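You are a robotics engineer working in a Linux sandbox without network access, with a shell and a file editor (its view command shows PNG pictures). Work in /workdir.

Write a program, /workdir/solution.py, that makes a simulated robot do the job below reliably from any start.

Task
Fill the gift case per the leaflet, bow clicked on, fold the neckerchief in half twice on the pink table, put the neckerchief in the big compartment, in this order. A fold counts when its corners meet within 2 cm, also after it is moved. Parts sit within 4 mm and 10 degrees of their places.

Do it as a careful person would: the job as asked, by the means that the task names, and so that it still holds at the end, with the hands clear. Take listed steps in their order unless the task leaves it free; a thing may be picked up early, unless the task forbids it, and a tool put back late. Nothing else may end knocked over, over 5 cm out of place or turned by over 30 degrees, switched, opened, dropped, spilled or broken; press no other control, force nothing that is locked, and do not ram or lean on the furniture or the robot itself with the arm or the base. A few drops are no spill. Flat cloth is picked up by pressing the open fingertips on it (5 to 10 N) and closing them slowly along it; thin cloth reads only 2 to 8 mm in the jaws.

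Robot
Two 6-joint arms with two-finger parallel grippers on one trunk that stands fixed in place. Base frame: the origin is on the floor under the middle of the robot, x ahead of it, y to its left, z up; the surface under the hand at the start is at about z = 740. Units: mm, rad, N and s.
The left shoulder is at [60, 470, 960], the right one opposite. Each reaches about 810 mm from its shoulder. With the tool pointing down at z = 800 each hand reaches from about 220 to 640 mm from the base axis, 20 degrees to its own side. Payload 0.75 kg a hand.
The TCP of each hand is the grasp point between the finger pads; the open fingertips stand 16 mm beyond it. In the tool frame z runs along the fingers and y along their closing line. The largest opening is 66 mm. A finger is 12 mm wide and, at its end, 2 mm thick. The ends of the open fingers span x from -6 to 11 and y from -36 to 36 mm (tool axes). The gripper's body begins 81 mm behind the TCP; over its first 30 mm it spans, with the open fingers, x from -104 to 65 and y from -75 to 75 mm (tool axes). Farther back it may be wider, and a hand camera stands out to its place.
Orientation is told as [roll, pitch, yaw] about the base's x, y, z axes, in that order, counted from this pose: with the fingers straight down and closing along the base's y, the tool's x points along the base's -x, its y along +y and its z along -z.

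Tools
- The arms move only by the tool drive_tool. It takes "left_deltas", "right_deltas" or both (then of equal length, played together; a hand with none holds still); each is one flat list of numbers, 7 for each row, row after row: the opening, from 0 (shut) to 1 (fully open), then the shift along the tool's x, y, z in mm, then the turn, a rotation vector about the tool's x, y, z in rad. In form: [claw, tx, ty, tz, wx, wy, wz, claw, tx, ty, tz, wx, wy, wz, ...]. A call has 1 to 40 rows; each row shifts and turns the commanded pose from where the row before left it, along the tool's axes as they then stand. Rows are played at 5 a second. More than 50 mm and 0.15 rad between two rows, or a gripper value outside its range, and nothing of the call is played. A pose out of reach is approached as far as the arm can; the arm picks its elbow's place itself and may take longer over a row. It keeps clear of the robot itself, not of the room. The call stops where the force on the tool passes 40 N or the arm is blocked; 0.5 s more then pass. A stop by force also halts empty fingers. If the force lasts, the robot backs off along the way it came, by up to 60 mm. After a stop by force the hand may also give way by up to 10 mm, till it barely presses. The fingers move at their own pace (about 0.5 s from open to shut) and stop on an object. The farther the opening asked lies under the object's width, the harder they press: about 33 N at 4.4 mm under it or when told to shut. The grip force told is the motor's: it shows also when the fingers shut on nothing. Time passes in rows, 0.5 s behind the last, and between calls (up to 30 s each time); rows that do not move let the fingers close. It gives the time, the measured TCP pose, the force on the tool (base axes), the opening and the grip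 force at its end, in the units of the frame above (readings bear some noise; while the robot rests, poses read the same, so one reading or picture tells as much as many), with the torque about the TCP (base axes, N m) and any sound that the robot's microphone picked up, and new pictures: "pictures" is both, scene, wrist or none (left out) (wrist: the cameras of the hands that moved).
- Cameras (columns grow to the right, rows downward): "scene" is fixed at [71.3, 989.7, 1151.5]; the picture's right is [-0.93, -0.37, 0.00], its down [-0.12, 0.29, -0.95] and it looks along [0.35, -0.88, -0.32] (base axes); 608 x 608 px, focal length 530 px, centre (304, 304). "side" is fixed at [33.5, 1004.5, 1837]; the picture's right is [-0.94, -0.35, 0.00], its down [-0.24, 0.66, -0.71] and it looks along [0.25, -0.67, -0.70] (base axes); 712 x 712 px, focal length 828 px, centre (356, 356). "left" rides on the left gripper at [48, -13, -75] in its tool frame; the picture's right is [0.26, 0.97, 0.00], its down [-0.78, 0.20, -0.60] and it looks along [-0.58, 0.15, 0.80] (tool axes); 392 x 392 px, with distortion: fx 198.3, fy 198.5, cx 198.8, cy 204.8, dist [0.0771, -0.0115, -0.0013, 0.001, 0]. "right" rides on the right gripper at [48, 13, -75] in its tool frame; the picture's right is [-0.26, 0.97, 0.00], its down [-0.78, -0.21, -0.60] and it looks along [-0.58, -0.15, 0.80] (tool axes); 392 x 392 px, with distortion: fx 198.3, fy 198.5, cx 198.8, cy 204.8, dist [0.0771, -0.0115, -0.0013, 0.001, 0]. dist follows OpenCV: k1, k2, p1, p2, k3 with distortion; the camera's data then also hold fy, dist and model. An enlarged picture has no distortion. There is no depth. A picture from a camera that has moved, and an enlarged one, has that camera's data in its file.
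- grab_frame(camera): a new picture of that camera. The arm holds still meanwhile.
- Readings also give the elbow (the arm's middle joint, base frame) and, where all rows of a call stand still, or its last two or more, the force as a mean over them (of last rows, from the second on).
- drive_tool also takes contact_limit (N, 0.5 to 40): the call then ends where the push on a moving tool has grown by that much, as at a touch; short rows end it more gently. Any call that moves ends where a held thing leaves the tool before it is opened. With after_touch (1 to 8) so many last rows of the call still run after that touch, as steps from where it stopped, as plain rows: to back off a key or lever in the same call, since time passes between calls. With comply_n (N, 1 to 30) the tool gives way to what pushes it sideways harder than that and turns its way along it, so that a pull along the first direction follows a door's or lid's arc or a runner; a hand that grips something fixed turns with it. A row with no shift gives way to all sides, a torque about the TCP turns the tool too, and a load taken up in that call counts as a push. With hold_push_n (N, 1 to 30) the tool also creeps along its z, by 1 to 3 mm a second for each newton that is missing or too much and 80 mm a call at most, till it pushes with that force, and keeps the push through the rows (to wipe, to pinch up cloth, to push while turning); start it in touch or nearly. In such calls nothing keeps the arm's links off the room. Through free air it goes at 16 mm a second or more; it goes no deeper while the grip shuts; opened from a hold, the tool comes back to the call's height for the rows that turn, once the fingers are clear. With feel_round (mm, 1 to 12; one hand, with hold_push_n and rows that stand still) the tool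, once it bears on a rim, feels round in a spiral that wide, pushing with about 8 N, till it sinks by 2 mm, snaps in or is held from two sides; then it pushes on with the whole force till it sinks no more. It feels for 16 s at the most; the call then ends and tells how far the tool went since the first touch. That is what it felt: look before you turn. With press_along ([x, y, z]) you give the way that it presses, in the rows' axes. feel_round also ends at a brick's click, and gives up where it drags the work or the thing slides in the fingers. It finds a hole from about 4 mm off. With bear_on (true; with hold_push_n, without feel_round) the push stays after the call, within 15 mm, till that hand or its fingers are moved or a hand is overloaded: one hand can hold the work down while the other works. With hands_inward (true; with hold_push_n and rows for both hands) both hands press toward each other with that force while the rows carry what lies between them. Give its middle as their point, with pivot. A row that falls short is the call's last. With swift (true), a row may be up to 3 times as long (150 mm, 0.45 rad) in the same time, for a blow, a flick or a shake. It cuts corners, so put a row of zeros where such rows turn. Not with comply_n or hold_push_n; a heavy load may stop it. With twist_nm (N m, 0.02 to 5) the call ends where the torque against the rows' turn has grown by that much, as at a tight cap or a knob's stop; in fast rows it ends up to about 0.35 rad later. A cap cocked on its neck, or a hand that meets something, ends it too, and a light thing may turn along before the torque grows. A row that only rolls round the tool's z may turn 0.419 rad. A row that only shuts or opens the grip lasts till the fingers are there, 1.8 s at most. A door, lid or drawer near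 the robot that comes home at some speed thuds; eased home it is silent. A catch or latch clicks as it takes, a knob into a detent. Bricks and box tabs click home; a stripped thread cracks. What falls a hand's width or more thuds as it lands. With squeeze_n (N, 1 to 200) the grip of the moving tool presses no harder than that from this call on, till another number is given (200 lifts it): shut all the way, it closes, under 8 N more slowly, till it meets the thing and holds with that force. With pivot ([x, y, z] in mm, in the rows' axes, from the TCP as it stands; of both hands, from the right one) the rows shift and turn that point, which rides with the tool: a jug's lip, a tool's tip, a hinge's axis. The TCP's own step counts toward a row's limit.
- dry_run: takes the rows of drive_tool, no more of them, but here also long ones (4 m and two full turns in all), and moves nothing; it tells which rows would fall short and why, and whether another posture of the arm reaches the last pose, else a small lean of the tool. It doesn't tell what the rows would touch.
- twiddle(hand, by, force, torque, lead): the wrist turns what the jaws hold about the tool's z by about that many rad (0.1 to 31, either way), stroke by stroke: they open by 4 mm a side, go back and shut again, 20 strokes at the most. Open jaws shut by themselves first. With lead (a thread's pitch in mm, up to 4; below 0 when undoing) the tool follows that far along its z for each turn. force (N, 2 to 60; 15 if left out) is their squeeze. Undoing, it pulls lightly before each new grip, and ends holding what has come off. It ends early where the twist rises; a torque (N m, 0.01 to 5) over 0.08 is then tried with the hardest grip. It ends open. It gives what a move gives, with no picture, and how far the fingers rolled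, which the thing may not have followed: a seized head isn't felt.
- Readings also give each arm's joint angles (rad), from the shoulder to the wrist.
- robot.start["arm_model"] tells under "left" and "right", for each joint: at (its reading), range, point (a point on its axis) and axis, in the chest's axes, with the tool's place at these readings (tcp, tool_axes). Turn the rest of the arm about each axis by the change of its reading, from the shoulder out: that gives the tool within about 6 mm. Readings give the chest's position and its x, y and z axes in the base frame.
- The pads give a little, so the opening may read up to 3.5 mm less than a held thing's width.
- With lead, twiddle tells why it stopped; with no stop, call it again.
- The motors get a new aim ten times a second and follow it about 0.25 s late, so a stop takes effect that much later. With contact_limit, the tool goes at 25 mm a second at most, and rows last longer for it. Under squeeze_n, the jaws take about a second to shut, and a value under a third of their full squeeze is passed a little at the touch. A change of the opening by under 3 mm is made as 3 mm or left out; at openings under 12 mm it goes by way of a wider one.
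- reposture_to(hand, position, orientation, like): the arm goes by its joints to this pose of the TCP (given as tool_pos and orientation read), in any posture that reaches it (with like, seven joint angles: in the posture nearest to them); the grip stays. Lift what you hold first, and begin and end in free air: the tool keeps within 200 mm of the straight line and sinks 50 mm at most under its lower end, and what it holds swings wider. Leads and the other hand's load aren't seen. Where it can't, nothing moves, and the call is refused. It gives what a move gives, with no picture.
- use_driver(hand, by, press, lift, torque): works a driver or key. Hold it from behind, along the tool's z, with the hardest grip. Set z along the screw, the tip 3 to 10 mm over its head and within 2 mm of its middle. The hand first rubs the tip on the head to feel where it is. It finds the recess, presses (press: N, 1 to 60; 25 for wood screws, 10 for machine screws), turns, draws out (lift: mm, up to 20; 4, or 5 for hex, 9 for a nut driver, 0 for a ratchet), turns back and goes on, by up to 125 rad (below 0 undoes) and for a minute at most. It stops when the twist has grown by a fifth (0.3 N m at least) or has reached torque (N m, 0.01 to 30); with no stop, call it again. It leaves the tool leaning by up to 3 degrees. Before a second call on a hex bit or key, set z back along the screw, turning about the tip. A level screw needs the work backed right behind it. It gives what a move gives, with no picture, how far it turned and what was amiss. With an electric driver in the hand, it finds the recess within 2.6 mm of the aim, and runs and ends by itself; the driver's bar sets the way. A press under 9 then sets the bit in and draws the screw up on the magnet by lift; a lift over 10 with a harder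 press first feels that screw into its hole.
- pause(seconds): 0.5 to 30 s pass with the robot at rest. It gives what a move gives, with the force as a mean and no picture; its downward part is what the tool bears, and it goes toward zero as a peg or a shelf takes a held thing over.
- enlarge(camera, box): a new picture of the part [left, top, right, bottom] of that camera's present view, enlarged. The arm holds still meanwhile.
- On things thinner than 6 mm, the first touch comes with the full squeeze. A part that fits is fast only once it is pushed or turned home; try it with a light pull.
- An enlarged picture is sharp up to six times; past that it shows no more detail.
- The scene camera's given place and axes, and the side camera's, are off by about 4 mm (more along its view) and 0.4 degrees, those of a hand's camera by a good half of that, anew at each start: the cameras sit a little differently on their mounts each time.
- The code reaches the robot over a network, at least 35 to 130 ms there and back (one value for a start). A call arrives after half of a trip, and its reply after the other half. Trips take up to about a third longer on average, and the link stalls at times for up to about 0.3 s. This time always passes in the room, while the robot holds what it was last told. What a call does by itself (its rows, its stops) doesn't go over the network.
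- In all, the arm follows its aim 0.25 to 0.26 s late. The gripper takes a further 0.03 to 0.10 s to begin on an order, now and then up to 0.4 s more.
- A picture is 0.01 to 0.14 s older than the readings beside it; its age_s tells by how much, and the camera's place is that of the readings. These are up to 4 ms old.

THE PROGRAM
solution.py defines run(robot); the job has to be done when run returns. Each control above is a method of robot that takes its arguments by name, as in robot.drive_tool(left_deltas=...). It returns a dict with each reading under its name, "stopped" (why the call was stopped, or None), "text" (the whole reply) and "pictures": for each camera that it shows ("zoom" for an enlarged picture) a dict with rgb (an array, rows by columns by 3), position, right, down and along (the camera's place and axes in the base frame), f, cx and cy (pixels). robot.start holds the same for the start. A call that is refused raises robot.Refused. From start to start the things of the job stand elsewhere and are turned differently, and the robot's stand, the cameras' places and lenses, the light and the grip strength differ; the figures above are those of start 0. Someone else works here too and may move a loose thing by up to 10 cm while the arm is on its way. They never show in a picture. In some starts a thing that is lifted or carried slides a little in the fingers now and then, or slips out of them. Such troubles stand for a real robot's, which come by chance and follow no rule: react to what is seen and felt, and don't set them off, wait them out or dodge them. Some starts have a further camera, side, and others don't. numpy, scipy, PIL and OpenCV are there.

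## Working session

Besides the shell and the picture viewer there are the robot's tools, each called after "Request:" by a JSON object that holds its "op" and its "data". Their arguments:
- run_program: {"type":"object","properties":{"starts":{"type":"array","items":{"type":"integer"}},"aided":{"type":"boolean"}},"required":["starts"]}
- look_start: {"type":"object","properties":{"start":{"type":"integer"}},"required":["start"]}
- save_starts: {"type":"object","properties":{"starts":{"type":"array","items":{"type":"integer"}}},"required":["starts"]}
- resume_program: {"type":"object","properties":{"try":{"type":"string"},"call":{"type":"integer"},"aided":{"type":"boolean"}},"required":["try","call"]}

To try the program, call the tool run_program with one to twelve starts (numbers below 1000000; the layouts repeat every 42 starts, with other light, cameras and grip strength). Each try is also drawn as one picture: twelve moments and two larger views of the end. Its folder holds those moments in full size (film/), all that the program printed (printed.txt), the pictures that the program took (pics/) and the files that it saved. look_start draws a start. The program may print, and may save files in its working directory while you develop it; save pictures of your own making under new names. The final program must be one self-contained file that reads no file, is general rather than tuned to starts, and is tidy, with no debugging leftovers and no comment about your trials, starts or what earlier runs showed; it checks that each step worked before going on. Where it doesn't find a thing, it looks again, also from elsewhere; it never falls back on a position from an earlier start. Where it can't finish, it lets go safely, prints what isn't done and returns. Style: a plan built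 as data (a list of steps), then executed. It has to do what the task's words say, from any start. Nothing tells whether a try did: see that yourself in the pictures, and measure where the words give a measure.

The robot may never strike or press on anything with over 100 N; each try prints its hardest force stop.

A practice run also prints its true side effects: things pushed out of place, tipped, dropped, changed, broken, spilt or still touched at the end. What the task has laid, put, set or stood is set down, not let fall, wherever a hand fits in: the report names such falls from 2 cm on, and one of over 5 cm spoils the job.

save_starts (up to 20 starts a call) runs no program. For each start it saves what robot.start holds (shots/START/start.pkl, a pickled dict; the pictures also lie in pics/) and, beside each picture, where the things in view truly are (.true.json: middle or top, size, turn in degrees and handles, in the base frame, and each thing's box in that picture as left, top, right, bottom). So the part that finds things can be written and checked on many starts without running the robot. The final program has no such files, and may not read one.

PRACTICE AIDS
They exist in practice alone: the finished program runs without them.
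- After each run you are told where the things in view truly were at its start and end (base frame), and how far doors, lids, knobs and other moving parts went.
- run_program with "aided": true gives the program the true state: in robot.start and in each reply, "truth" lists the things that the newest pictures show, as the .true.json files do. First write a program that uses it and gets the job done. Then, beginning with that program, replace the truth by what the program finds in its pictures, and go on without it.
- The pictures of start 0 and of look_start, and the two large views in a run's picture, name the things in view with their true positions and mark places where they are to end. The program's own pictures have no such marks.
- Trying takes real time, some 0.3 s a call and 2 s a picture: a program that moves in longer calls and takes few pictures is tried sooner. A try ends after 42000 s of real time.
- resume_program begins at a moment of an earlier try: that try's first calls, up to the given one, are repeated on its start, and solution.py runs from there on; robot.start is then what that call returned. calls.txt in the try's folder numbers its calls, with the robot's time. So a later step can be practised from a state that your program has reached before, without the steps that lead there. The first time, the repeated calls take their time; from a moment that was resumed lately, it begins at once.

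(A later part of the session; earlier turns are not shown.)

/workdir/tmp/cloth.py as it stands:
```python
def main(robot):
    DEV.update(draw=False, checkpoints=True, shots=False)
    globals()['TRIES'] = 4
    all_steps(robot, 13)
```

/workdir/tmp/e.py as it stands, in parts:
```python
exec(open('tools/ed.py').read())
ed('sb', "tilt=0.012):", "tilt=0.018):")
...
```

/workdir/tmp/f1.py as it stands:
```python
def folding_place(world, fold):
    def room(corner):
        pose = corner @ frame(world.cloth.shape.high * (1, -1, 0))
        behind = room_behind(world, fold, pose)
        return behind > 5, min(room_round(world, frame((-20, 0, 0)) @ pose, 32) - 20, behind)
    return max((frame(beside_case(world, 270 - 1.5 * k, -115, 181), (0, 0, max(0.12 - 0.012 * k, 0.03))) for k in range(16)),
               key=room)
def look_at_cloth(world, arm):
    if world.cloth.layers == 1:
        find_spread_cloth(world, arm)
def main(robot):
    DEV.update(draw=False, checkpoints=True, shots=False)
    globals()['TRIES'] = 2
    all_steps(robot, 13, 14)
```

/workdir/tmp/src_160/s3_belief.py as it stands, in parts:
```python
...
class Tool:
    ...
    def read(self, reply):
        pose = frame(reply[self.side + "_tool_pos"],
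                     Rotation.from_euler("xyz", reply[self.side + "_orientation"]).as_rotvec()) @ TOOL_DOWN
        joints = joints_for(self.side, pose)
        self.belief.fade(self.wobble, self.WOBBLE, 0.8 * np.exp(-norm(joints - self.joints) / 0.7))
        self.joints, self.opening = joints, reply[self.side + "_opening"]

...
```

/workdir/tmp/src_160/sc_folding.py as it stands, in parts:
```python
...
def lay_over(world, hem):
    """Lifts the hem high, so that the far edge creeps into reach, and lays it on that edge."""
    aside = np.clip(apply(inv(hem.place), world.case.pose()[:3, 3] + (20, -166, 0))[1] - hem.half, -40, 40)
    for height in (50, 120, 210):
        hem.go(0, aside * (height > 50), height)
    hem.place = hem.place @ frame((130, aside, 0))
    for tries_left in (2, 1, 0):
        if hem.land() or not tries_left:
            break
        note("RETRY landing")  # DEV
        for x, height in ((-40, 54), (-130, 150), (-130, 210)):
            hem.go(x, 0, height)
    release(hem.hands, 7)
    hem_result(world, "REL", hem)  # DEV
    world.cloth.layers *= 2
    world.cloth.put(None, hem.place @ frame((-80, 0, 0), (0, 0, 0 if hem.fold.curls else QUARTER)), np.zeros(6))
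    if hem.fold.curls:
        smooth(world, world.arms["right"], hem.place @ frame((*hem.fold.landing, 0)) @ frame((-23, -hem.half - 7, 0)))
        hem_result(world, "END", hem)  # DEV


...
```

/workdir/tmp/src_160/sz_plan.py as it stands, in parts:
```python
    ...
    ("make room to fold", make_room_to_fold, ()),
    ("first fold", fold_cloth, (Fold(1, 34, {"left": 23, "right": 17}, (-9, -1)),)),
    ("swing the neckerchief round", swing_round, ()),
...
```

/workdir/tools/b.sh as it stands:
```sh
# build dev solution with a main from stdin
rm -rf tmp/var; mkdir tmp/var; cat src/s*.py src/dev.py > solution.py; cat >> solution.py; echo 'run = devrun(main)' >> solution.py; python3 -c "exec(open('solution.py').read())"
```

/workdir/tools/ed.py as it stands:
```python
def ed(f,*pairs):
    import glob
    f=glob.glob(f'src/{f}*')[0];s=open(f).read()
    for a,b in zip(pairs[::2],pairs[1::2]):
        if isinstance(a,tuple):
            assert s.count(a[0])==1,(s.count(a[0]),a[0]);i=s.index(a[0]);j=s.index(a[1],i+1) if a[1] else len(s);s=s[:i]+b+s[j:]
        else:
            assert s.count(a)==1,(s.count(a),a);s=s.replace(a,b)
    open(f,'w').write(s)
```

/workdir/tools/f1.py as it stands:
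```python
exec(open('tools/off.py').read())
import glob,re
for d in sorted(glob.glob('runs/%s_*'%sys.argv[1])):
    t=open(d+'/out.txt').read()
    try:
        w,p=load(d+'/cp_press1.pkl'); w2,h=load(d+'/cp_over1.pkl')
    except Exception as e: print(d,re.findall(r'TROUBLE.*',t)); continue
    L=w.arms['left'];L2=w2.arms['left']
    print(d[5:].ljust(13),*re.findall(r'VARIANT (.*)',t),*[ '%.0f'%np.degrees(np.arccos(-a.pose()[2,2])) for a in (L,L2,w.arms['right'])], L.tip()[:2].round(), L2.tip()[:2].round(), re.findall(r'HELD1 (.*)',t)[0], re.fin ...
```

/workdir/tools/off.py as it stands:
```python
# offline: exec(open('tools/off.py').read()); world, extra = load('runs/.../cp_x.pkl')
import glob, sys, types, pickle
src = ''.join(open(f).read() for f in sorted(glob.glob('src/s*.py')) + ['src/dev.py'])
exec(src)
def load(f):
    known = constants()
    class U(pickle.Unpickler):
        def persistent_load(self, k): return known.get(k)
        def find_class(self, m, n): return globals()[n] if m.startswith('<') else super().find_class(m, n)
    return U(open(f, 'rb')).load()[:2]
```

Request:
{"op": "run_program", "data": {"starts": [180,182,160,175,173,184], "aided": true}}

```text
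start 180: the program ran to its end; ended at 174 s after 122 calls; force stops 0; side effects: none; picture: runs/163_start180/film.png
truly, at the start (base frame, mm): long divider middle [415.0, 202.0, 765.0], turned 0.0 degrees; short divider middle [285.0, 333.0, 765.0], turned -90.0 degrees; short divider middle [285.0, 297.0, 765.0], turned -90.0 degrees; short divider middle [285.0, 261.0, 765.0], turned -90.0 degrees; greeting card middle [285.0, 369.0, 767.0], turned 0.0 degrees; soap box middle [592.0, 340.0, 779.0], turned 129.0 degrees; rose water bottle middle [537.0, 272.0, 785.0], turned -84.0 degrees; amber oil bottle middle [710.0, 227.0, 785.0], turned 23.0 degrees; incense box middle [259.0, 215.0, 779.0], turned 64.0 degrees; red bow middle [439.0, 466.0, 752.0], turned 81.0 degrees; neckerchief middle [463.0, -318.0, 740.0], its own corners [[312.0, -131.0, 740.0], [276.0, -469.0, 740.0], [614.0, -505.0, 740.0], [650.0, -167.0, 740.0]], 100% lying open; pink table top [580.0, -70.0, 740.0], turned -90.0 degrees; big compartment top [447.0, 45.0, 746.0], turned -90.0 degrees; gift case middle [415.0, 45.0, 765.0], turned -90.0 degrees
truly, at the end (base frame, mm): long divider middle [415.0, 202.0, 765.0], turned 0.0 degrees; short divider middle [285.0, 333.0, 765.0], turned -90.0 degrees; short divider middle [285.0, 297.0, 765.0], turned -90.0 degrees; short divider middle [285.0, 261.0, 765.0], turned -90.0 degrees; greeting card middle [285.0, 369.0, 767.0], turned 0.0 degrees; soap box middle [592.0, 340.0, 779.0], turned 129.0 degrees; rose water bottle middle [537.0, 272.0, 785.0], turned -84.0 degrees; amber oil bottle middle [710.0, 227.0, 785.0], turned 23.0 degrees; incense box middle [253.0, 221.0, 779.0], turned 64.0 degrees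; red bow middle [439.0, 466.0, 752.0], turned 81.0 degrees; neckerchief middle [414.0, -264.0, 741.0], its own corners [[437.0, -85.0, 746.0], [521.0, -407.0, 741.0], [522.0, -412.0, 740.0], [439.0, -82.0, 740.0]], 48% lying open; pink table top [580.0, -70.0, 740.0], turned -90.0 degrees; big compartment top [415.0, 66.0, 746.0], turned -90.0 degrees; gift case middle [383.0, 66.0, 765.0], turned -90.0 degrees; gift case leaflet middle [818.0, -54.0, 873.0], turned -86.0 degrees; perfume box middle [910.0, -480.0, 802.0], turned -89.0 degrees

start 182: the program ran to its end; ended at 165 s after 109 calls; force stops 0; side effects: none; picture: runs/163_start182/film.png
truly, at the start (base frame, mm): long divider middle [572.0, 318.0, 759.0], turned 133.0 degrees; short divider middle [285.0, 333.0, 765.0], turned -90.0 degrees; short divider middle [285.0, 297.0, 765.0], turned -90.0 degrees; short divider middle [285.0, 261.0, 765.0], turned -90.0 degrees; greeting card middle [285.0, 369.0, 767.0], turned 0.0 degrees; soap box middle [258.0, 213.0, 779.0], turned -171.0 degrees; rose water bottle middle [377.0, 393.0, 785.0], turned 156.0 degrees; amber oil bottle middle [630.0, 460.0, 785.0], turned -175.0 degrees; incense box middle [473.0, 514.0, 779.0], turned 95.0 degrees; red bow middle [447.0, 396.0, 752.0], turned 163.0 degrees; neckerchief middle [394.0, -317.0, 740.0], its own corners [[233.0, -138.0, 740.0], [215.0, -478.0, 740.0], [555.0, -496.0, 740.0], [573.0, -156.0, 740.0]], 100% lying open; pink table top [580.0, -70.0, 740.0], turned -90.0 degrees; big compartment top [447.0, 45.0, 746.0], turned -90.0 degrees; gift case middle [415.0, 45.0, 765.0], turned -90.0 degrees; gift case leaflet middle [769.0, 128.0, 873.0], turned -89.0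 degrees
truly, at the end (base frame, mm): long divider middle [572.0, 318.0, 759.0], turned 133.0 degrees; short divider middle [285.0, 333.0, 765.0], turned -90.0 degrees; short divider middle [285.0, 297.0, 765.0], turned -90.0 degrees; short divider middle [285.0, 261.0, 765.0], turned -90.0 degrees; greeting card middle [285.0, 369.0, 767.0], turned 0.0 degrees; soap box middle [258.0, 213.0, 779.0], turned -171.0 degrees; rose water bottle middle [377.0, 393.0, 785.0], turned 156.0 degrees; amber oil bottle middle [630.0, 460.0, 785.0], turned -175.0 degrees; incense box middle [473.0, 514.0, 779.0], turned 95.0 degrees; red bow middle [447.0, 396.0, 752.0], turned 163.0 degrees; neckerchief middle [418.0, -266.0, 741.0], its own corners [[448.0, -91.0, 751.0], [522.0, -411.0, 742.0], [521.0, -417.0, 740.0], [446.0, -86.0, 740.0]], 49% lying open; pink table top [580.0, -70.0, 740.0], turned -90.0 degrees; big compartment top [426.0, 65.0, 746.0], turned -90.0 degrees; gift case middle [395.0, 65.0, 765.0], turned -90.0 degrees; gift case leaflet middle [769.0, 128.0, 873.0], turned -89.0 degrees; perfume box middle [910.0, -480.0, 802.0], turned -89.0 degrees

start 160: the program ran to its end; ended at 175 s after 121 calls; force stops 0; side effects: none; picture: runs/163_start160/film.png
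truly, at the start (base frame, mm): long divider middle [503.0, 431.0, 759.0], turned -96.0 degrees; short divider middle [335.0, 333.0, 765.0], turned -90.0 degrees; short divider middle [335.0, 297.0, 765.0], turned -90.0 degrees; short divider middle [335.0, 261.0, 765.0], turned -90.0 degrees; greeting card middle [335.0, 369.0, 767.0], turned 0.0 degrees; soap box middle [599.0, 326.0, 779.0], turned -4.0 degrees; rose water bottle middle [636.0, 226.0, 785.0], turned 96.0 degrees; amber oil bottle middle [483.0, 262.0, 785.0], turned 165.0 degrees; incense box middle [699.0, 349.0, 779.0], turned -83.0 degrees; red bow middle [335.0, 411.0, 752.0], turned 92.0 degrees; neckerchief middle [424.0, -261.0, 740.0], its own corners [[255.0, -90.0, 740.0], [253.0, -430.0, 740.0], [593.0, -432.0, 740.0], [595.0, -92.0, 740.0]], 100% lying open; pink table top [630.0, -70.0, 740.0], turned -90.0 degrees; big compartment top [497.0, 45.0, 746.0], turned -90.0 degrees; gift case middle [465.0, 45.0, 765.0], turned -90.0 degrees
truly, at the end (base frame, mm): long divider middle [503.0, 431.0, 759.0], turned -96.0 degrees; short divider middle [335.0, 333.0, 765.0], turned -90.0 degrees; short divider middle [335.0, 297.0, 765.0], turned -90.0 degrees; short divider middle [335.0, 261.0, 765.0], turned -90.0 degrees; greeting card middle [335.0, 369.0, 767.0], turned 0.0 degrees; soap box middle [599.0, 326.0, 779.0], turned -4.0 degrees; rose water bottle middle [636.0, 226.0, 785.0], turned 96.0 degrees; amber oil bottle middle [483.0, 262.0, 785.0], turned 165.0 degrees; incense box middle [699.0, 349.0, 779.0], turned -83.0 degrees; red bow middle [335.0, 411.0, 752.0], turned 92.0 degrees; neckerchief middle [417.0, -260.0, 741.0], its own corners [[448.0, -86.0,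 744.0], [519.0, -407.0, 740.0], [515.0, -415.0, 740.0], [453.0, -81.0, 740.0]], 48% lying open; pink table top [630.0, -70.0, 740.0], turned -90.0 degrees; big compartment top [449.0, 70.0, 746.0], turned -90.0 degrees; gift case middle [418.0, 70.0, 765.0], turned -90.0 degrees; gift case leaflet middle [848.0, 65.0, 873.0], turned -99.0 degrees

start 175: the program ran to its end; ended at 167 s after 108 calls; force stops 0; side effects: none; picture: runs/163_start175/film.png
truly, at the start (base frame, mm): long divider middle [415.0, 202.0, 765.0], turned 0.0 degrees; short divider middle [285.0, 333.0, 765.0], turned -90.0 degrees; short divider middle [285.0, 297.0, 765.0], turned -90.0 degrees; short divider middle [285.0, 261.0, 765.0], turned -90.0 degrees; greeting card middle [285.0, 369.0, 767.0], turned 0.0 degrees; soap box middle [471.0, 279.0, 779.0], turned 174.0 degrees; rose water bottle middle [379.0, 380.0, 785.0], turned -135.0 degrees; amber oil bottle middle [669.0, 220.0, 785.0], turned -114.0 degrees; incense box middle [470.0, 474.0, 779.0], turned -65.0 degrees; red bow middle [510.0, 358.0, 752.0], turned -21.0 degrees; neckerchief middle [431.0, -298.0, 740.0], its own corners [[276.0, -114.0, 740.0], [247.0, -453.0, 740.0], [586.0, -482.0, 740.0], [615.0, -143.0, 740.0]], 100% lying open; pink table top [580.0, -70.0, 740.0], turned -90.0 degrees; big compartment top [447.0, 45.0, 746.0], turned -90.0 degrees; gift case middle [415.0, 45.0, 765.0], turned -90.0 degrees; gift case leaflet middle [771.0, -46.0, 873.0], turned -81.0 degrees
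truly, at the end (base frame, mm): long divider middle [415.0, 202.0, 765.0], turned 0.0 degrees; short divider middle [285.0, 333.0, 765.0], turned -90.0 degrees; short divider middle [285.0, 297.0, 765.0], turned -90.0 degrees; short divider middle [285.0, 261.0, 765.0], turned -90.0 degrees; greeting card middle [285.0, 369.0, 767.0], turned 0.0 degrees; soap box middle [471.0, 279.0, 779.0], turned 174.0 degrees; rose water bottle middle [379.0, 380.0, 785.0], turned -135.0 degrees; amber oil bottle middle [669.0, 220.0, 785.0], turned -114.0 degrees; incense box middle [470.0, 474.0, 779.0], turned -65.0 degrees; red bow middle [510.0, 358.0, 752.0], turned -21.0 degrees; neckerchief middle [414.0, -265.0, 741.0], its own corners [[438.0, -89.0, 751.0], [522.0, -407.0, 743.0], [518.0, -417.0, 740.0], [442.0, -85.0, 740.0]], 49% lying open; pink table top [580.0, -70.0, 740.0], turned -90.0 degrees; big compartment top [426.0, 64.0, 746.0], turned -90.0 degrees; gift case middle [395.0, 65.0, 765.0], turned -90.0 degrees; gift case leaflet middle [771.0, -46.0, 873.0], turned -81.0 degrees; perfume box middle [910.0, -480.0, 802.0], turned -89.0 degrees

start 173: the program ran to its end; ended at 146 s after 98 calls; force stops 0; side effects: none; picture: runs/163_start173/film.png
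truly, at the start (base frame, mm): long divider middle [415.0, 202.0, 765.0], turned 0.0 degrees; short divider middle [285.0, 333.0, 765.0], turned -90.0 degrees; short divider middle [285.0, 297.0, 765.0], turned -90.0 degrees; short divider middle [285.0, 261.0, 765.0], turned -90.0 degrees; greeting card middle [285.0, 369.0, 767.0], turned 0.0 degrees; soap box middle [672.0, 214.0, 779.0], turned 159.0 degrees; rose water bottle middle [521.0, 252.0, 785.0], turned 88.0 degrees; amber oil bottle middle [565.0, 422.0, 785.0], turned -13.0 degrees; incense box middle [579.0, 353.0, 779.0], turned 22.0 degrees; red bow middle [337.0, 464.0, 752.0], turned 40.0 degrees; neckerchief middle [432.0, -327.0, 740.0], its own corners [[268.0, -151.0, 740.0], [256.0, -491.0, 740.0], [596.0, -503.0, 740.0], [608.0, -163.0, 740.0]], 100% lying open; pink table top [580.0, -70.0, 740.0], turned -90.0 degrees; big compartment top [447.0, 45.0, 746.0], turned -90.0 degrees; gift case middle [415.0, 45.0, 765.0], turned -90.0 degrees; gift case leaflet middle [714.0, -75.0, 873.0], turned -93.0 degrees
truly, at the end (base frame, mm): long divider middle [415.0, 202.0, 765.0], turned 0.0 degrees; short divider middle [285.0, 333.0, 765.0], turned -90.0 degrees; short divider middle [285.0, 297.0, 765.0], turned -90.0 degrees; short divider middle [285.0, 261.0, 765.0], turned -90.0 degrees; greeting card middle [285.0, 369.0, 767.0], turned 0.0 degrees; soap box middle [672.0, 214.0, 779.0], turned 159.0 degrees; rose water bottle middle [521.0, 252.0, 785.0], turned 88.0 degrees; amber oil bottle middle [565.0, 422.0, 785.0], turned -13.0 degrees; incense box middle [579.0, 353.0, 779.0], turned 22.0 degrees; red bow middle [337.0, 464.0, 752.0], turned 40.0 degrees; neckerchief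 middle [361.0, -293.0, 741.0], its own corners [[437.0, -132.0, 748.0], [418.0, -460.0, 742.0], [418.0, -466.0, 740.0], [437.0, -127.0, 740.0]], 48% lying open; pink table top [580.0, -70.0, 740.0], turned -90.0 degrees; big compartment top [427.0, 64.0, 746.0], turned -90.0 degrees; gift case middle [396.0, 64.0, 765.0], turned -90.0 degrees; gift case leaflet middle [714.0, -75.0, 873.0], turned -93.0 degrees

start 184: the program ran to its end; ended at 160 s after 108 calls; force stops 0; side effects: none; picture: runs/163_start184/film.png
truly, at the start (base frame, mm): long divider middle [415.0, 202.0, 765.0], turned 0.0 degrees; short divider middle [285.0, 333.0, 765.0], turned -90.0 degrees; short divider middle [285.0, 297.0, 765.0], turned -90.0 degrees; short divider middle [285.0, 261.0, 765.0], turned -90.0 degrees; greeting card middle [285.0, 369.0, 767.0], turned 0.0 degrees; soap box middle [508.0, 410.0, 779.0], turned 126.0 degrees; rose water bottle middle [402.0, 344.0, 785.0], turned 85.0 degrees; amber oil bottle middle [355.0, 276.0, 785.0], turned -100.0 degrees; incense box middle [328.0, 470.0, 779.0], turned -150.0 degrees; red bow middle [488.0, 261.0, 752.0], turned -70.0 degrees; neckerchief middle [410.0, -336.0, 740.0], its own corners [[236.0, -170.0, 740.0], [244.0, -510.0, 740.0], [584.0, -502.0, 740.0], [576.0, -162.0, 740.0]], 100% lying open; pink table top [580.0, -70.0, 740.0], turned -90.0 degrees; big compartment top [447.0, 45.0, 746.0], turned -90.0 degrees; gift case middle [415.0, 45.0, 765.0], turned -90.0 degrees
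truly, at the end (base frame, mm): long divider middle [415.0, 202.0, 765.0], turned 0.0 degrees; short divider middle [285.0, 333.0, 765.0], turned -90.0 degrees; short divider middle [285.0, 297.0, 765.0], turned -90.0 degrees; short divider middle [285.0, 261.0, 765.0], turned -90.0 degrees; greeting card middle [285.0, 369.0, 767.0], turned 0.0 degrees; soap box middle [508.0, 410.0, 779.0], turned 126.0 degrees; rose water bottle middle [402.0, 344.0, 785.0], turned 85.0 degrees; amber oil bottle middle [355.0, 276.0, 785.0], turned -100.0 degrees; incense box middle [328.0, 470.0, 779.0], turned -150.0 degrees; red bow middle [488.0, 261.0, 752.0], turned -70.0 degrees; neckerchief middle [417.0, -254.0, 741.0], its own corners [[444.0, -81.0, 748.0], [516.0, -399.0, 743.0], [516.0, -408.0, 740.0], [450.0, -76.0, 740.0]], 48% lying open; pink table top [580.0, -70.0, 740.0], turned -90.0 degrees; big compartment top [426.0, 65.0, 746.0], turned -90.0 degrees; gift case middle [395.0, 65.0, 765.0], turned -90.0 degrees; gift case leaflet middle [771.0, 96.0, 873.0], turned -100.0 degrees; perfume box middle [910.0, -480.0, 802.0], turned -89.0 degrees
```

```bash
cd /workdir; python3 tools/f1.py 163
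```

```text
163_start160  24 29 2 [ 293. -158.] [446. -94.] [[-3,-10,7]] [[0,8,4]] [[-6,-4,4],[5,7,0]]
163_start173  28 41 3 [ 282. -168.] [ 430. -144.] [[-2,-13,6]] [[0,9,3]] [[0,-5,8],[0,6,2]]
163_start175  26 30 2 [ 296. -167.] [ 441. -104.] [[-2,-6,12]] [[1,8,4]] [[-5,-3,11],[6,9,3]]
163_start180  27 29 2 [ 299. -168.] [ 437. -102.] [[-1,-12,7]] [[-1,9,3]] [[-3,-2,6],[0,5,1]]
163_start182  25 30 2 [ 295. -167.] [ 443. -104.] [[-1,-13,7]] [[-1,10,4]] [[1,-5,11],[2,6,2]]
163_start184  28 29 2 [ 293. -169.] [439. -97.] [[-2,-11,6]] [[-2,10,6]] [[-7,-4,8],[2,9,3]]
```

```bash
cd /workdir && ls runs/160_start75 | grep -v "jpg\|cp_" | tr '\n' ' '; echo; ls -tr tmp | tr '\n' ' ' | cut -c1-1500; echo; grep -rn "Fold(2\|insets" tmp --include=*.py | grep -v "self.insets\|fold.insets" | cut -c1-220 | tail -20
```

```text
calls.txt film film.png log.pkl moves.pkl out.txt pics printed.txt solution.py 
k.py geo.pkl fing.pkl reg.pkl o2 p.py f.py b.png c.py a.png c2.py c3.py o6 col.pkl b.py o1 o0 bow.py kp.py bow2.py mem.py tr.py c1.py main1.py pc.py main2.py main3.py main4.py main5.py main6.py main7.py main8.py main9.py main10.py main11.py main12.py sa_old.py main13.py common.py main14.py main15.py map.py cc.py main16.py fold.py main17.py m2.png r0 r6 v x1.py sc_layback.py x2.py x3.py l.py dry.py fit.py src_066 tl.py b.txt a.txt e1.py e2.py two.py exp.py hang.py mid.py m1.py tamp.py e.py gi.py t2.py rep.py src_087 src_100 final_101.py src_101 full.py f2.py tc.py src_106 s2.txt s1.txt card.py drop.py miss.py src_115 step.py pinch.py reland.py reland2.py src_137 final_138.py src_138 gap.py rack.py ld.py ld2.py res.py jig.py jig2.py y50.py p1.py src_154 cloth.py a.py src_156 src_157 t.py src_159 src_160 sm1.py m.png q2.py q.py f1.py f1b.py var 

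tmp/src_159/sz_plan.py:32:    ("second fold", fold_cloth, (Fold(2, 38, {"left": 21, "right": 26}, (-28, -8)),)),
tmp/src_159/sc_folding.py:14:    def __init__(self, layers, opening, insets, landing):
tmp/src_115/sz_plan.py:31:    ("second fold", fold_cloth, (Fold(2, 38, {"left": 21, "right": 26}, (-26, -9)),)),
tmp/src_115/sc_folding.py:13:    def __init__(self, layers, opening, insets, landing):
tmp/src_106/sz_plan.py:31:    ("second fold", fold_cloth, (Fold(2, 38, {"left": 21, "right": 26}, (-26, -9)),)),
tmp/src_106/sc_folding.py:13:    def __init__(self, layers, opening, insets, landing):
tmp/src_156/sz_plan.py:32:    ("second fold", fold_cloth, (Fold(2, 38, {"left": 21, "right": 26}, (-28, -8)),)),
tmp/src_156/sc_folding.py:14:    def __init__(self, layers, opening, insets, landing):
tmp/f1b.py:7:    PLAN[13][2][0].insets['left'] = 16
tmp/src_100/sz_plan.py:26:    ("second fold", fold_cloth, (Fold(2, 38, {"left": 21, "right": 26}, (-23, -8)),)),
tmp/src_100/sc_folding.py:13:    def __init__(self, layers, opening, insets, landing):
tmp/src_066/sz_plan.py:26:    ("second fold", fold_cloth, (Fold(2, 38, {"left": 21, "right": 24}, (-28, -10)),)),
tmp/src_066/sc_folding.py:13:    def __init__(self, layers, opening, insets, landing):
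tmp/src_138/sz_plan.py:31:    ("second fold", fold_cloth, (Fold(2, 38, {"left": 21, "right": 26}, (-28, -8)),)),
tmp/src_138/sc_folding.py:14:    def __init__(self, layers, opening, insets, landing):
tmp/src_160/sz_plan.py:32:    ("second fold", fold_cloth, (Fold(2, 38, {"left": 21, "right": 26}, (-28, -10)),)),
tmp/src_160/sc_folding.py:14:    def __init__(self, layers, opening, insets, landing):
tmp/final_101.py:1815:    def __init__(self, layers, opening, insets, landing):
tmp/final_101.py:2028:    ("second fold", fold_cloth, (Fold(2, 38, {"left": 21, "right": 26}, (-23, -8)),)),
tmp/sc_layback.py:13:    def __init__(self, layers, opening, insets, landing):
```

```bash
cd /workdir && for n in $(ls runs | cut -d_ -f1 | sort -un | awk '$1>=95 && $1<=150'); do l=$(grep -h "HELD2" runs/${n}_*/out.txt 2>/dev/null | cut -d' ' -f3 | tr -d '[]' | awk -F, '{s+=$5;n++}END{if(n)printf "%d:%.0f",n,s/n}'); [ -n "$l" ] && echo -n "$n=$l  "; done
```

```text
099=5:-16  100=6:-22  105=6:-17  109=3:-19  116=6:-24  125=5:-21  128=6:-24  137=6:-21  146=1:-21  147=1:-22  149=2:-21  150=6:-22  
```

```bash
cd /workdir && for n in $(ls runs | cut -d_ -f1 | sort -un | awk '$1>=40'); do f=$(ls runs/${n}_*/solution.py 2>/dev/null| head -1); [ -n "$f" ] && echo "$n $(grep -hoE 'Fold\([12], .*\}|insets\[.(right|left).\] = .*|insets = \{.*' $f | tr '\n' ' ')"; done | uniq -f1 | cut -c1-200
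```

```text
040 
052 Fold(1, 34, {"left": 21, "right": 17} Fold(2, 38, {"left": 21, "right": 24} 
058 Fold(1, 34, {"left": 21, "right": 17} Fold(2, 38, {"left": 21, "right": 24} insets['right'] = 36 
059 Fold(1, 34, {"left": 21, "right": 17} Fold(2, 38, {"left": 21, "right": 24} 
087 Fold(1, 34, {"left": 21, "right": 17} Fold(2, 38, {"left": 21, "right": 26} 
102 
103 Fold(1, 34, {"left": 21, "right": 17} Fold(2, 38, {"left": 21, "right": 26} 
116 Fold(1, 34, {"left": 23, "right": 17} Fold(2, 38, {"left": 21, "right": 26} 
132 Fold(1, 34, {"left": 23, "right": 17} Fold(2, 38, {"left": 21, "right": 26} Fold(1, v.get('op', 34), {'left': v['i'], 'right': 17} 
134 Fold(1, 34, {"left": 23, "right": 17} Fold(2, 38, {"left": 21, "right": 26} 
139 
140 Fold(1, 34, {"left": 23, "right": 17} Fold(2, 38, {"left": 21, "right": 26} 
163 Fold(1, 34, {"left": 23, "right": 17} Fold(2, 38, {"left": 21, "right": 26} insets['left'] = 16 
```

```bash
cd /workdir && cat tmp/pinch.py; for f in runs/13[23]_*/out.txt; do echo $f; grep -hE "VAR|TEST|TROUBLE|RES|SHUT" $f | cut -c1-110 | head -14; done 2>/dev/null | head -70; grep -l "no hold" runs/1*/out.txt | tr '\n' ' '
```

```text
def main(robot):
    DEV.update(draw=False, checkpoints=False, shots=False)
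    k0 = variant()
    all_steps(robot, 12, 12)
    world = DEV['world']; cloth, right, left = world.cloth, world.arms['right'], world.arms['left']
    init = Pinch.__init__; v = dict(f=12)
    def patched(self, *a):
        init(self, *a)
        if self.arm is left:
            self.force, self.creep, self.OUTSIDE = v['f'], v.get('creep', 0.5), v.get('out', 7)
    Pinch.__init__ = patched
    place = folding_place(world, PLAN[12][2][0]); goal = place @ frame((170, -170, 0))
    lay_ready(world, right, place, (-1, 1))
    for n in range(N):
        v.clear(); v.update(VARS[(n + k0) % len(VARS)])
        fold = Fold(1, v.get('op', 34), {'left': v['i'], 'right': 17}, (-9, -4))
        try:
            let_go(world)
            for m in range(4):
                c = true(world); top = DEV['top'][0]
                i = norm(c - place[:3, 3], axis=1).argmin(); c = np.roll(c, -i, 0)
                cloth.put(None, frame((*(c[2] + c[3])[:2] / 2, 740), (0, 0, heading(c[3] - c[2]) - QUARTER)) @ frame((-170, 0, 0)), on_table(2, .01))
                if norm((cloth.pose() @ frame((-170, 170, 0)) - place)[:2, 3]) > 14 or abs(turn_of(inv(goal) @ cloth.pose())[2]) > .08:
                    slide(world, right, goal)
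                elif c[0, 2] > 742.5 and m < 3 or top > 9 and m < 2:
                    note('TURN', ints(c[:, 2]), top); slide(world, right, frame((0, -75, 0)) @ goal); slide(world, right, frame((0, -75, 0)) @ goal @ yawed(1.1 * QUARTER))
                else:
                    break
            z0 = ints(c[:2, 2] - 740)
            try:
                hem = Hem(world, fold, take_near_edge(world, fold)); o = left.tool.opening
                hem.go(0, 0, 29); carry({a: hem.pose(a, 0, 0, 70) for a in hem.hands})
                d = apply(inv(hem.place), true(world)) - apply(inv(hem.place), left.tip())
                res = (o, left.tool.opening, right.tool.opening, ints(d[norm(d, axis=1).argmin()]))
                p = world.picture('scene', np.array([left.tip() - (0, 0, 15) + 30 * np.array(s) for s in itertools.product((-1, 1), repeat=3)]))
                cv2.imwrite('p%02d.jpg' % n, np.clip(p.rgb[..., ::-1], 0, 255).astype(np.uint8))
                hem.go(-24, 0, 28); hem.go(-38, 0, 4); release(hem.hands, 7)
            except Trouble as t:
                res = ('MISS', str(t))
            note('TRIAL', n, str(v).replace(' ', ''), z0, top, *res)
        except Trouble as t:
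            note('TROUBLE', t)
N = 10
VARS = [dict(f=12, i=21), dict(f=18, i=23), dict(f=15, i=29), dict(f=15, i=22, op=39), dict(f=15, i=22, creep=0.9)]
runs/132_start1/out.txt
0 VARIANT 0
runs/132_start110/out.txt
0 VARIANT 1
runs/133_start1/out.txt
0 VARIANT 1
131 SHUT [(1.8, 15.0), (1.8, 5.4)]
134 TEST ['r', 'l'] [(1.8, 14.5), (1.8, 14.7)]
runs/133_start110/out.txt
0 VARIANT 4
135 SHUT [(2.0, 3.3), (1.8, 1.8)]
139 TEST ['r', 'l'] [(1.6, 14.2), (1.6, 13.9)]
246 SHUT [(1.6, 3.8), (1.6, 6.0)]
249 TEST ['r', 'l'] [(1.4, 13.8), (1.4, 14.2)]
runs/133_start2/out.txt
0 VARIANT 5
130 SHUT [(1.8, 9.3), (1.8, 8.0)]
134 TEST ['r', 'l'] [(1.8, 14.7), (1.8, 15.7)]
246 SHUT [(1.8, 10.7), (1.8, 2.9)]
249 TEST ['r', 'l'] [(1.8, 15.1), (1.3, 15.3)]
runs/133_start6/out.txt
0 VARIANT 0
140 SHUT [(1.7, 16.3), (1.7, 3.9)]
144 TEST ['r', 'l'] [(1.7, 16.8), (1.2, 17.2)]
261 SHUT [(1.7, 2.4), (1.7, 3.1)]
264 TEST ['r', 'l'] [(1.2, 16.4), (1.7, 17.0)]
runs/133_start7/out.txt
0 VARIANT 2
129 SHUT [(1.6, 33.0), (1.6, 12.6)]
133 TEST ['r', 'l'] [(1.6, 16.7), (1.4, 16.8)]
256 SHUT [(1.8, 10.2), (1.8, 5.9)]
260 TEST ['r', 'l'] [(1.8, 16.9), (1.3, 17.1)]
runs/133_start97/out.txt
0 VARIANT 3
122 SHUT [(1.6, 14.2), (1.8, 2.1)]
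125 TEST ['r', 'l'] [(1.6, 13.9), (1.6, 14.0)]
runs/109_start17/out.txt runs/109_start18/out.txt runs/109_start2/out.txt runs/109_start25/out.txt runs/109_start6/out.txt runs/109_start9/out.txt runs/156_start172/out.txt 
```

```bash
cd /workdir && grep -h "TRIAL" runs/133_*/out.txt | cut -c1-130; grep -hE "TROUBLE.*(slipped|hold|spread)" runs/1[1-6]*/out.txt /dev/null | wc -l; grep -lE "TROUBLE.*(slipped|hold|spread)" runs/1[1-6]*/out.txt | tr '\n' ' '; grep -h "SHUT\|TEST\|touch left\|CORNER left" runs/163_*/out.txt | cut -c1-90
```

```text
146 TRIAL 0 {'f':18,'i':23} [0,0] 0 1.80 1.80 1.80 [-4,15,0]
247 TRIAL 1 {'f':15,'i':29} [0,4] 21 MISS the neckerchief is out of reach
325 TRIAL 2 {'f':15,'i':22,'op':39} [0,0] 25 MISS a corner of the neckerchief is not to be seen
405 TRIAL 3 {'f':15,'i':22,'creep':0.9} [7,0] 23 MISS a corner of the neckerchief is not to be seen
499 TRIAL 4 {'f':12,'i':21} [2,6] 25 MISS a corner of the neckerchief is not to be seen
579 TRIAL 5 {'f':18,'i':23} [1,6] 29 MISS a corner of the neckerchief is not to be seen
677 TRIAL 6 {'f':15,'i':29} [0,1] 26 MISS a corner of the neckerchief is not to be seen
755 TRIAL 7 {'f':15,'i':22,'op':39} [0,1] 25 MISS a corner of the neckerchief is not to be seen
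820 TRIAL 8 {'f':15,'i':22,'creep':0.9} [0,0] 21 MISS a corner of the neckerchief is not to be seen
880 TRIAL 9 {'f':12,'i':21} [0,0] 21 MISS a corner of the neckerchief is not to be seen
151 TRIAL 0 {'f':15,'i':22,'creep':0.9} [0,0] 0 1.60 1.60 1.60 [1,16,7]
261 TRIAL 1 {'f':12,'i':21} [0,9] 9 1.40 1.40 1.40 [-2,13,9]
337 TRIAL 2 {'f':18,'i':23} [0,7] 16 MISS a corner of the neckerchief is not to be seen
429 TRIAL 3 {'f':15,'i':29} [8,0] 37 MISS a corner of the neckerchief is not to be seen
493 TRIAL 4 {'f':15,'i':22,'op':39} [8,0] 21 MISS a corner of the neckerchief is not to be seen
561 TRIAL 5 {'f':15,'i':22,'creep':0.9} [0,8] 21 MISS a corner of the neckerchief is not to be seen
669 TRIAL 6 {'f':12,'i':21} [10,6] 38 MISS a corner of the neckerchief is not to be seen
722 TRIAL 7 {'f':18,'i':23} [8,0] 33 MISS a corner of the neckerchief is not to be seen
775 TRIAL 8 {'f':15,'i':29} [7,0] 33 MISS a corner of the neckerchief is not to be seen
827 TRIAL 9 {'f':15,'i':22,'op':39} [8,0] 33 MISS a corner of the neckerchief is not to be seen
146 TRIAL 0 {'f':12,'i':21} [0,0] 0 1.80 1.80 1.80 [-1,16,-1]
262 TRIAL 1 {'f':18,'i':23} [0,6] 17 1.30 1.30 1.80 [-1,13,5]
337 TRIAL 2 {'f':15,'i':29} [0,7] 17 MISS a corner of the neckerchief is not to be seen
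442 TRIAL 3 {'f':15,'i':22,'op':39} [10,7] 18 MISS a corner of the neckerchief is not to be seen
548 TRIAL 4 {'f':15,'i':22,'creep':0.9} [0,7] 25 MISS a corner of the neckerchief is not to be seen
653 TRIAL 5 {'f':12,'i':21} [4,7] 24 MISS a corner of the neckerchief is not to be seen
708 TRIAL 6 {'f':18,'i':23} [4,7] 19 MISS a corner of the neckerchief is not to be seen
754 TRIAL 7 {'f':15,'i':29} [3,7] 21 MISS a corner of the neckerchief is not to be seen
827 TRIAL 8 {'f':15,'i':22,'op':39} [7,8] 21 MISS a corner of the neckerchief is not to be seen
923 TRIAL 9 {'f':15,'i':22,'creep':0.9} [0,7] 27 MISS a corner of the neckerchief is not to be seen
158 TRIAL 0 {'f':12,'i':21} [0,0] 0 1.20 1.20 1.70 [-1,12,9]
282 TRIAL 1 {'f':18,'i':23} [0,5] 17 1.70 1.70 1.20 [-1,18,4]
380 TRIAL 2 {'f':15,'i':29} [0,4] 25 MISS a corner of the neckerchief is not to be seen
491 TRIAL 3 {'f':15,'i':22,'op':39} [25,7] 46 MISS a corner of the neckerchief is not to be seen
550 TRIAL 4 {'f':15,'i':22,'creep':0.9} [2,7] 37 MISS a corner of the neckerchief is not to be seen
595 TRIAL 5 {'f':12,'i':21} [1,7] 37 MISS a corner of the neckerchief is not to be seen
684 TRIAL 6 {'f':18,'i':23} [2,4] 35 MISS a corner of the neckerchief is not to be seen
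779 TRIAL 7 {'f':15,'i':29} [9,3] 40 MISS a corner of the neckerchief is not to be seen
843 TRIAL 8 {'f':15,'i':22,'op':39} [25,3] 42 MISS a corner of the neckerchief is not to be seen
905 TRIAL 9 {'f':15,'i':22,'creep':0.9} [24,2] 42 MISS a corner of the neckerchief is not to be seen
145 TRIAL 0 {'f':15,'i':29} [0,0] 0 1.40 1.40 1.60 [2,13,6]
273 TRIAL 1 {'f':15,'i':22,'op':39} [0,15] 20 1.30 1.30 1.80 [-2,12,4]
348 TRIAL 2 {'f':15,'i':22,'creep':0.9} [0,9] 29 MISS a corner of the neckerchief is not to be seen
434 TRIAL 3 {'f':12,'i':21} [4,0] 32 MISS a corner of the neckerchief is not to be seen
491 TRIAL 4 {'f':18,'i':23} [4,6] 25 MISS a corner of the neckerchief is not to be seen
546 TRIAL 5 {'f':15,'i':29} [4,5] 25 MISS a corner of the neckerchief is not to be seen
602 TRIAL 6 {'f':15,'i':22,'op':39} [4,5] 25 MISS a corner of the neckerchief is not to be seen
655 TRIAL 7 {'f':15,'i':22,'creep':0.9} [4,6] 25 MISS a corner of the neckerchief is not to be seen
707 TRIAL 8 {'f':12,'i':21} [4,6] 25 MISS a corner of the neckerchief is not to be seen
761 TRIAL 9 {'f':18,'i':23} [4,6] 25 MISS a corner of the neckerchief is not to be seen
140 TRIAL 0 {'f':15,'i':22,'op':39} [0,0] 0 1.60 1.60 1.60 [-1,12,7]
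217 TRIAL 1 {'f':15,'i':22,'creep':0.9} [12,13] 36 MISS a corner of the neckerchief is not to be seen
276 TRIAL 2 {'f':12,'i':21} [0,12] 36 MISS a corner of the neckerchief is not to be seen
336 TRIAL 3 {'f':18,'i':23} [0,0] 33 MISS a corner of the neckerchief is not to be seen
441 TRIAL 4 {'f':15,'i':29} [1,13] 36 MISS a corner of the neckerchief is not to be seen
530 TRIAL 5 {'f':15,'i':22,'op':39} [0,3] 37 MISS a corner of the neckerchief is not to be seen
573 TRIAL 6 {'f':15,'i':22,'creep':0.9} [0,3] 37 MISS a corner of the neckerchief is not to be seen
662 TRIAL 7 {'f':12,'i':21} [0,13] 47 MISS a corner of the neckerchief is not to be seen
730 TRIAL 8 {'f':18,'i':23} [0,0] 46 MISS a corner of the neckerchief is not to be seen
799 TRIAL 9 {'f':15,'i':29} [0,0] 46 MISS a corner of the neckerchief is not to be seen
17
runs/151_start153/out.txt runs/155_start160/out.txt runs/156_start172/out.txt 130 CORNER left [[1,-2,0]]
141 touch left [0.2 1.  0.3] [ -3.7   0.2 -10.1] [-0.4  1.  11.9]
144 SHUT [(1.6, 32.9), (1.6, 5.1)]
148 TEST ['r', 'l'] [(1.6, 16.2), (1.2, 16.8)]
100 CORNER left [[-1,-1,0]]
111 touch left [-0.1  1.3  0.1] [ 4.3 -2.   4. ] [ 0.5 -2.7 12.9]
114 SHUT [(1.5, 14.5), (2.0, 8.5)]
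118 TEST ['r', 'l'] [(1.5, 14.3), (1.5, 17.0)]
120 CORNER left [[1,-2,0]]
131 touch left [ 0.7 -0.5  0. ] [-4.1 -6.6 -1.6] [-0.7  0.6 12.3]
134 SHUT [(1.6, 27.4), (1.2, 27.3)]
138 TEST ['r', 'l'] [(1.6, 16.1), (0.9, 16.2)]
128 CORNER left [[0,-1,0]]
140 touch left [-0.3  0.3  0.3] [ 0.3  0.5 -6.1] [ 2.2 -4.  11.1]
144 SHUT [(1.4, 31.6), (1.8, 7.2)]
147 TEST ['r', 'l'] [(1.8, 15.7), (1.4, 14.5)]
118 CORNER left [[0,-2,0]]
130 touch left [-0.6 -1.7  0.2] [  5.6 -10.7   1.3] [ 2.3 -6.8 11.5]
134 SHUT [(1.8, 3.9), (1.6, 6.7)]
137 TEST ['r', 'l'] [(1.6, 13.2), (1.4, 13.2)]
115 CORNER left [[0,-1,0]]
126 touch left [ 0.3 -1.3  0.4] [-4.4 -9.8 -1. ] [ 1.1 -3.8 14.5]
129 SHUT [(1.7, 15.5), (1.8, 2.8)]
133 TEST ['r', 'l'] [(1.7, 15.6), (1.3, 16.7)]
```

```bash
cd /workdir && for d in 151_start153 155_start160 156_start172; do echo == $d; awk '/STEP first fold/{f=1} f' runs/$d/out.txt | grep -E "STEP|CORNER left|touch left|SHUT|TEST|HELD|TROUBLE|UP[rl]" | cut -c1-100 | head -$([ $d = 156_start172 ] && echo 18 || echo 9); done
```

```text
== 151_start153
424 STEP first fold
462 CORNER left [[1,0,0]]
474 touch left [ 0.1 -0.6  0.2] [-1.8 -3.3 -0.8] [ 0.7 -1.5 12.4]
478 SHUT [(1.6, 11.0), (1.6, 5.2)]
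481 UPr1 [[-2,-13,9]]
481 TEST ['r', 'l'] [(1.6, 16.7), (0.7, 33.4)]
481 HELD1 [[-2,-13,9]] [[0,11,4]]
488 TROUBLE the neckerchief has slipped out
528 TROUBLE the neckerchief does not lie spread out
== 155_start160
556 STEP first fold
594 CORNER left [[1,-2,0]]
605 touch left [ 0.3 -0.1  0.8] [-4.9 -3.6 -6.7] [-0.1  1.3 13.8]
608 SHUT [(1.6, 17.2), (1.6, 6.4)]
613 UPr1 [[-3,-11,8]]
613 TEST ['r', 'l'] [(1.6, 16.4), (0.8, 32.4)]
613 HELD1 [[-3,-11,8]] [[0,13,7]]
622 TROUBLE the neckerchief has slipped out
662 TROUBLE the neckerchief does not lie spread out
== 156_start172
440 STEP first fold
480 CORNER left [[1,0,0]]
494 touch left [-0.3 -1.8  0.6] [  1.2 -11.1   1.6] [ 1.3 -2.2 15.3]
497 SHUT [(1.9, 3.6), (1.9, 2.2)]
502 UPr1 [[-2,-12,5]]
508 TROUBLE the fingers get no hold of the neckerchief
549 CORNER left [[-1,-5,7]]
561 touch left [ 1.2 -1.6  0.6] [ -1.5 -18.1   4.1] [ 2.7 -7.8 12. ]
565 SHUT [(1.6, 28.8), (2.2, 3.0)]
568 UPr1 [[-3,-11,10]]
568 TEST ['r', 'l'] [(1.6, 14.8), (1.6, 14.6)]
568 HELD1 [[-3,-11,10]] [[-2,17,9]]
612 STEP swing the neckerchief round
637 STEP second fold
680 CORNER left []
693 touch left [-0.3  0.2  0.4] [ 0.8  1.7 -6.6] [ 0.3 -2.  13.4]
698 SHUT [(1.9, 2.6)]
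701 UPl2 [[-11,-28,0],[-1,-9,1]]
```

```bash
cd /workdir && python3 - <<'E'
exec(open('tools/ed.py').read())
ed('sz','{"left": 23, "right": 17}, (-9, -1)','{"left": 16, "right": 17}, (-9, -2)')
ed('sz','{"left": 21, "right": 26}, (-28, -10)','{"left": 21, "right": 17}, (-28, -9)')
ed('sc','-hem.half - 7, 0','-hem.half - 3, 0')
E
sh tools/b.sh < tmp/cloth.py
```

```text
(no output)
```

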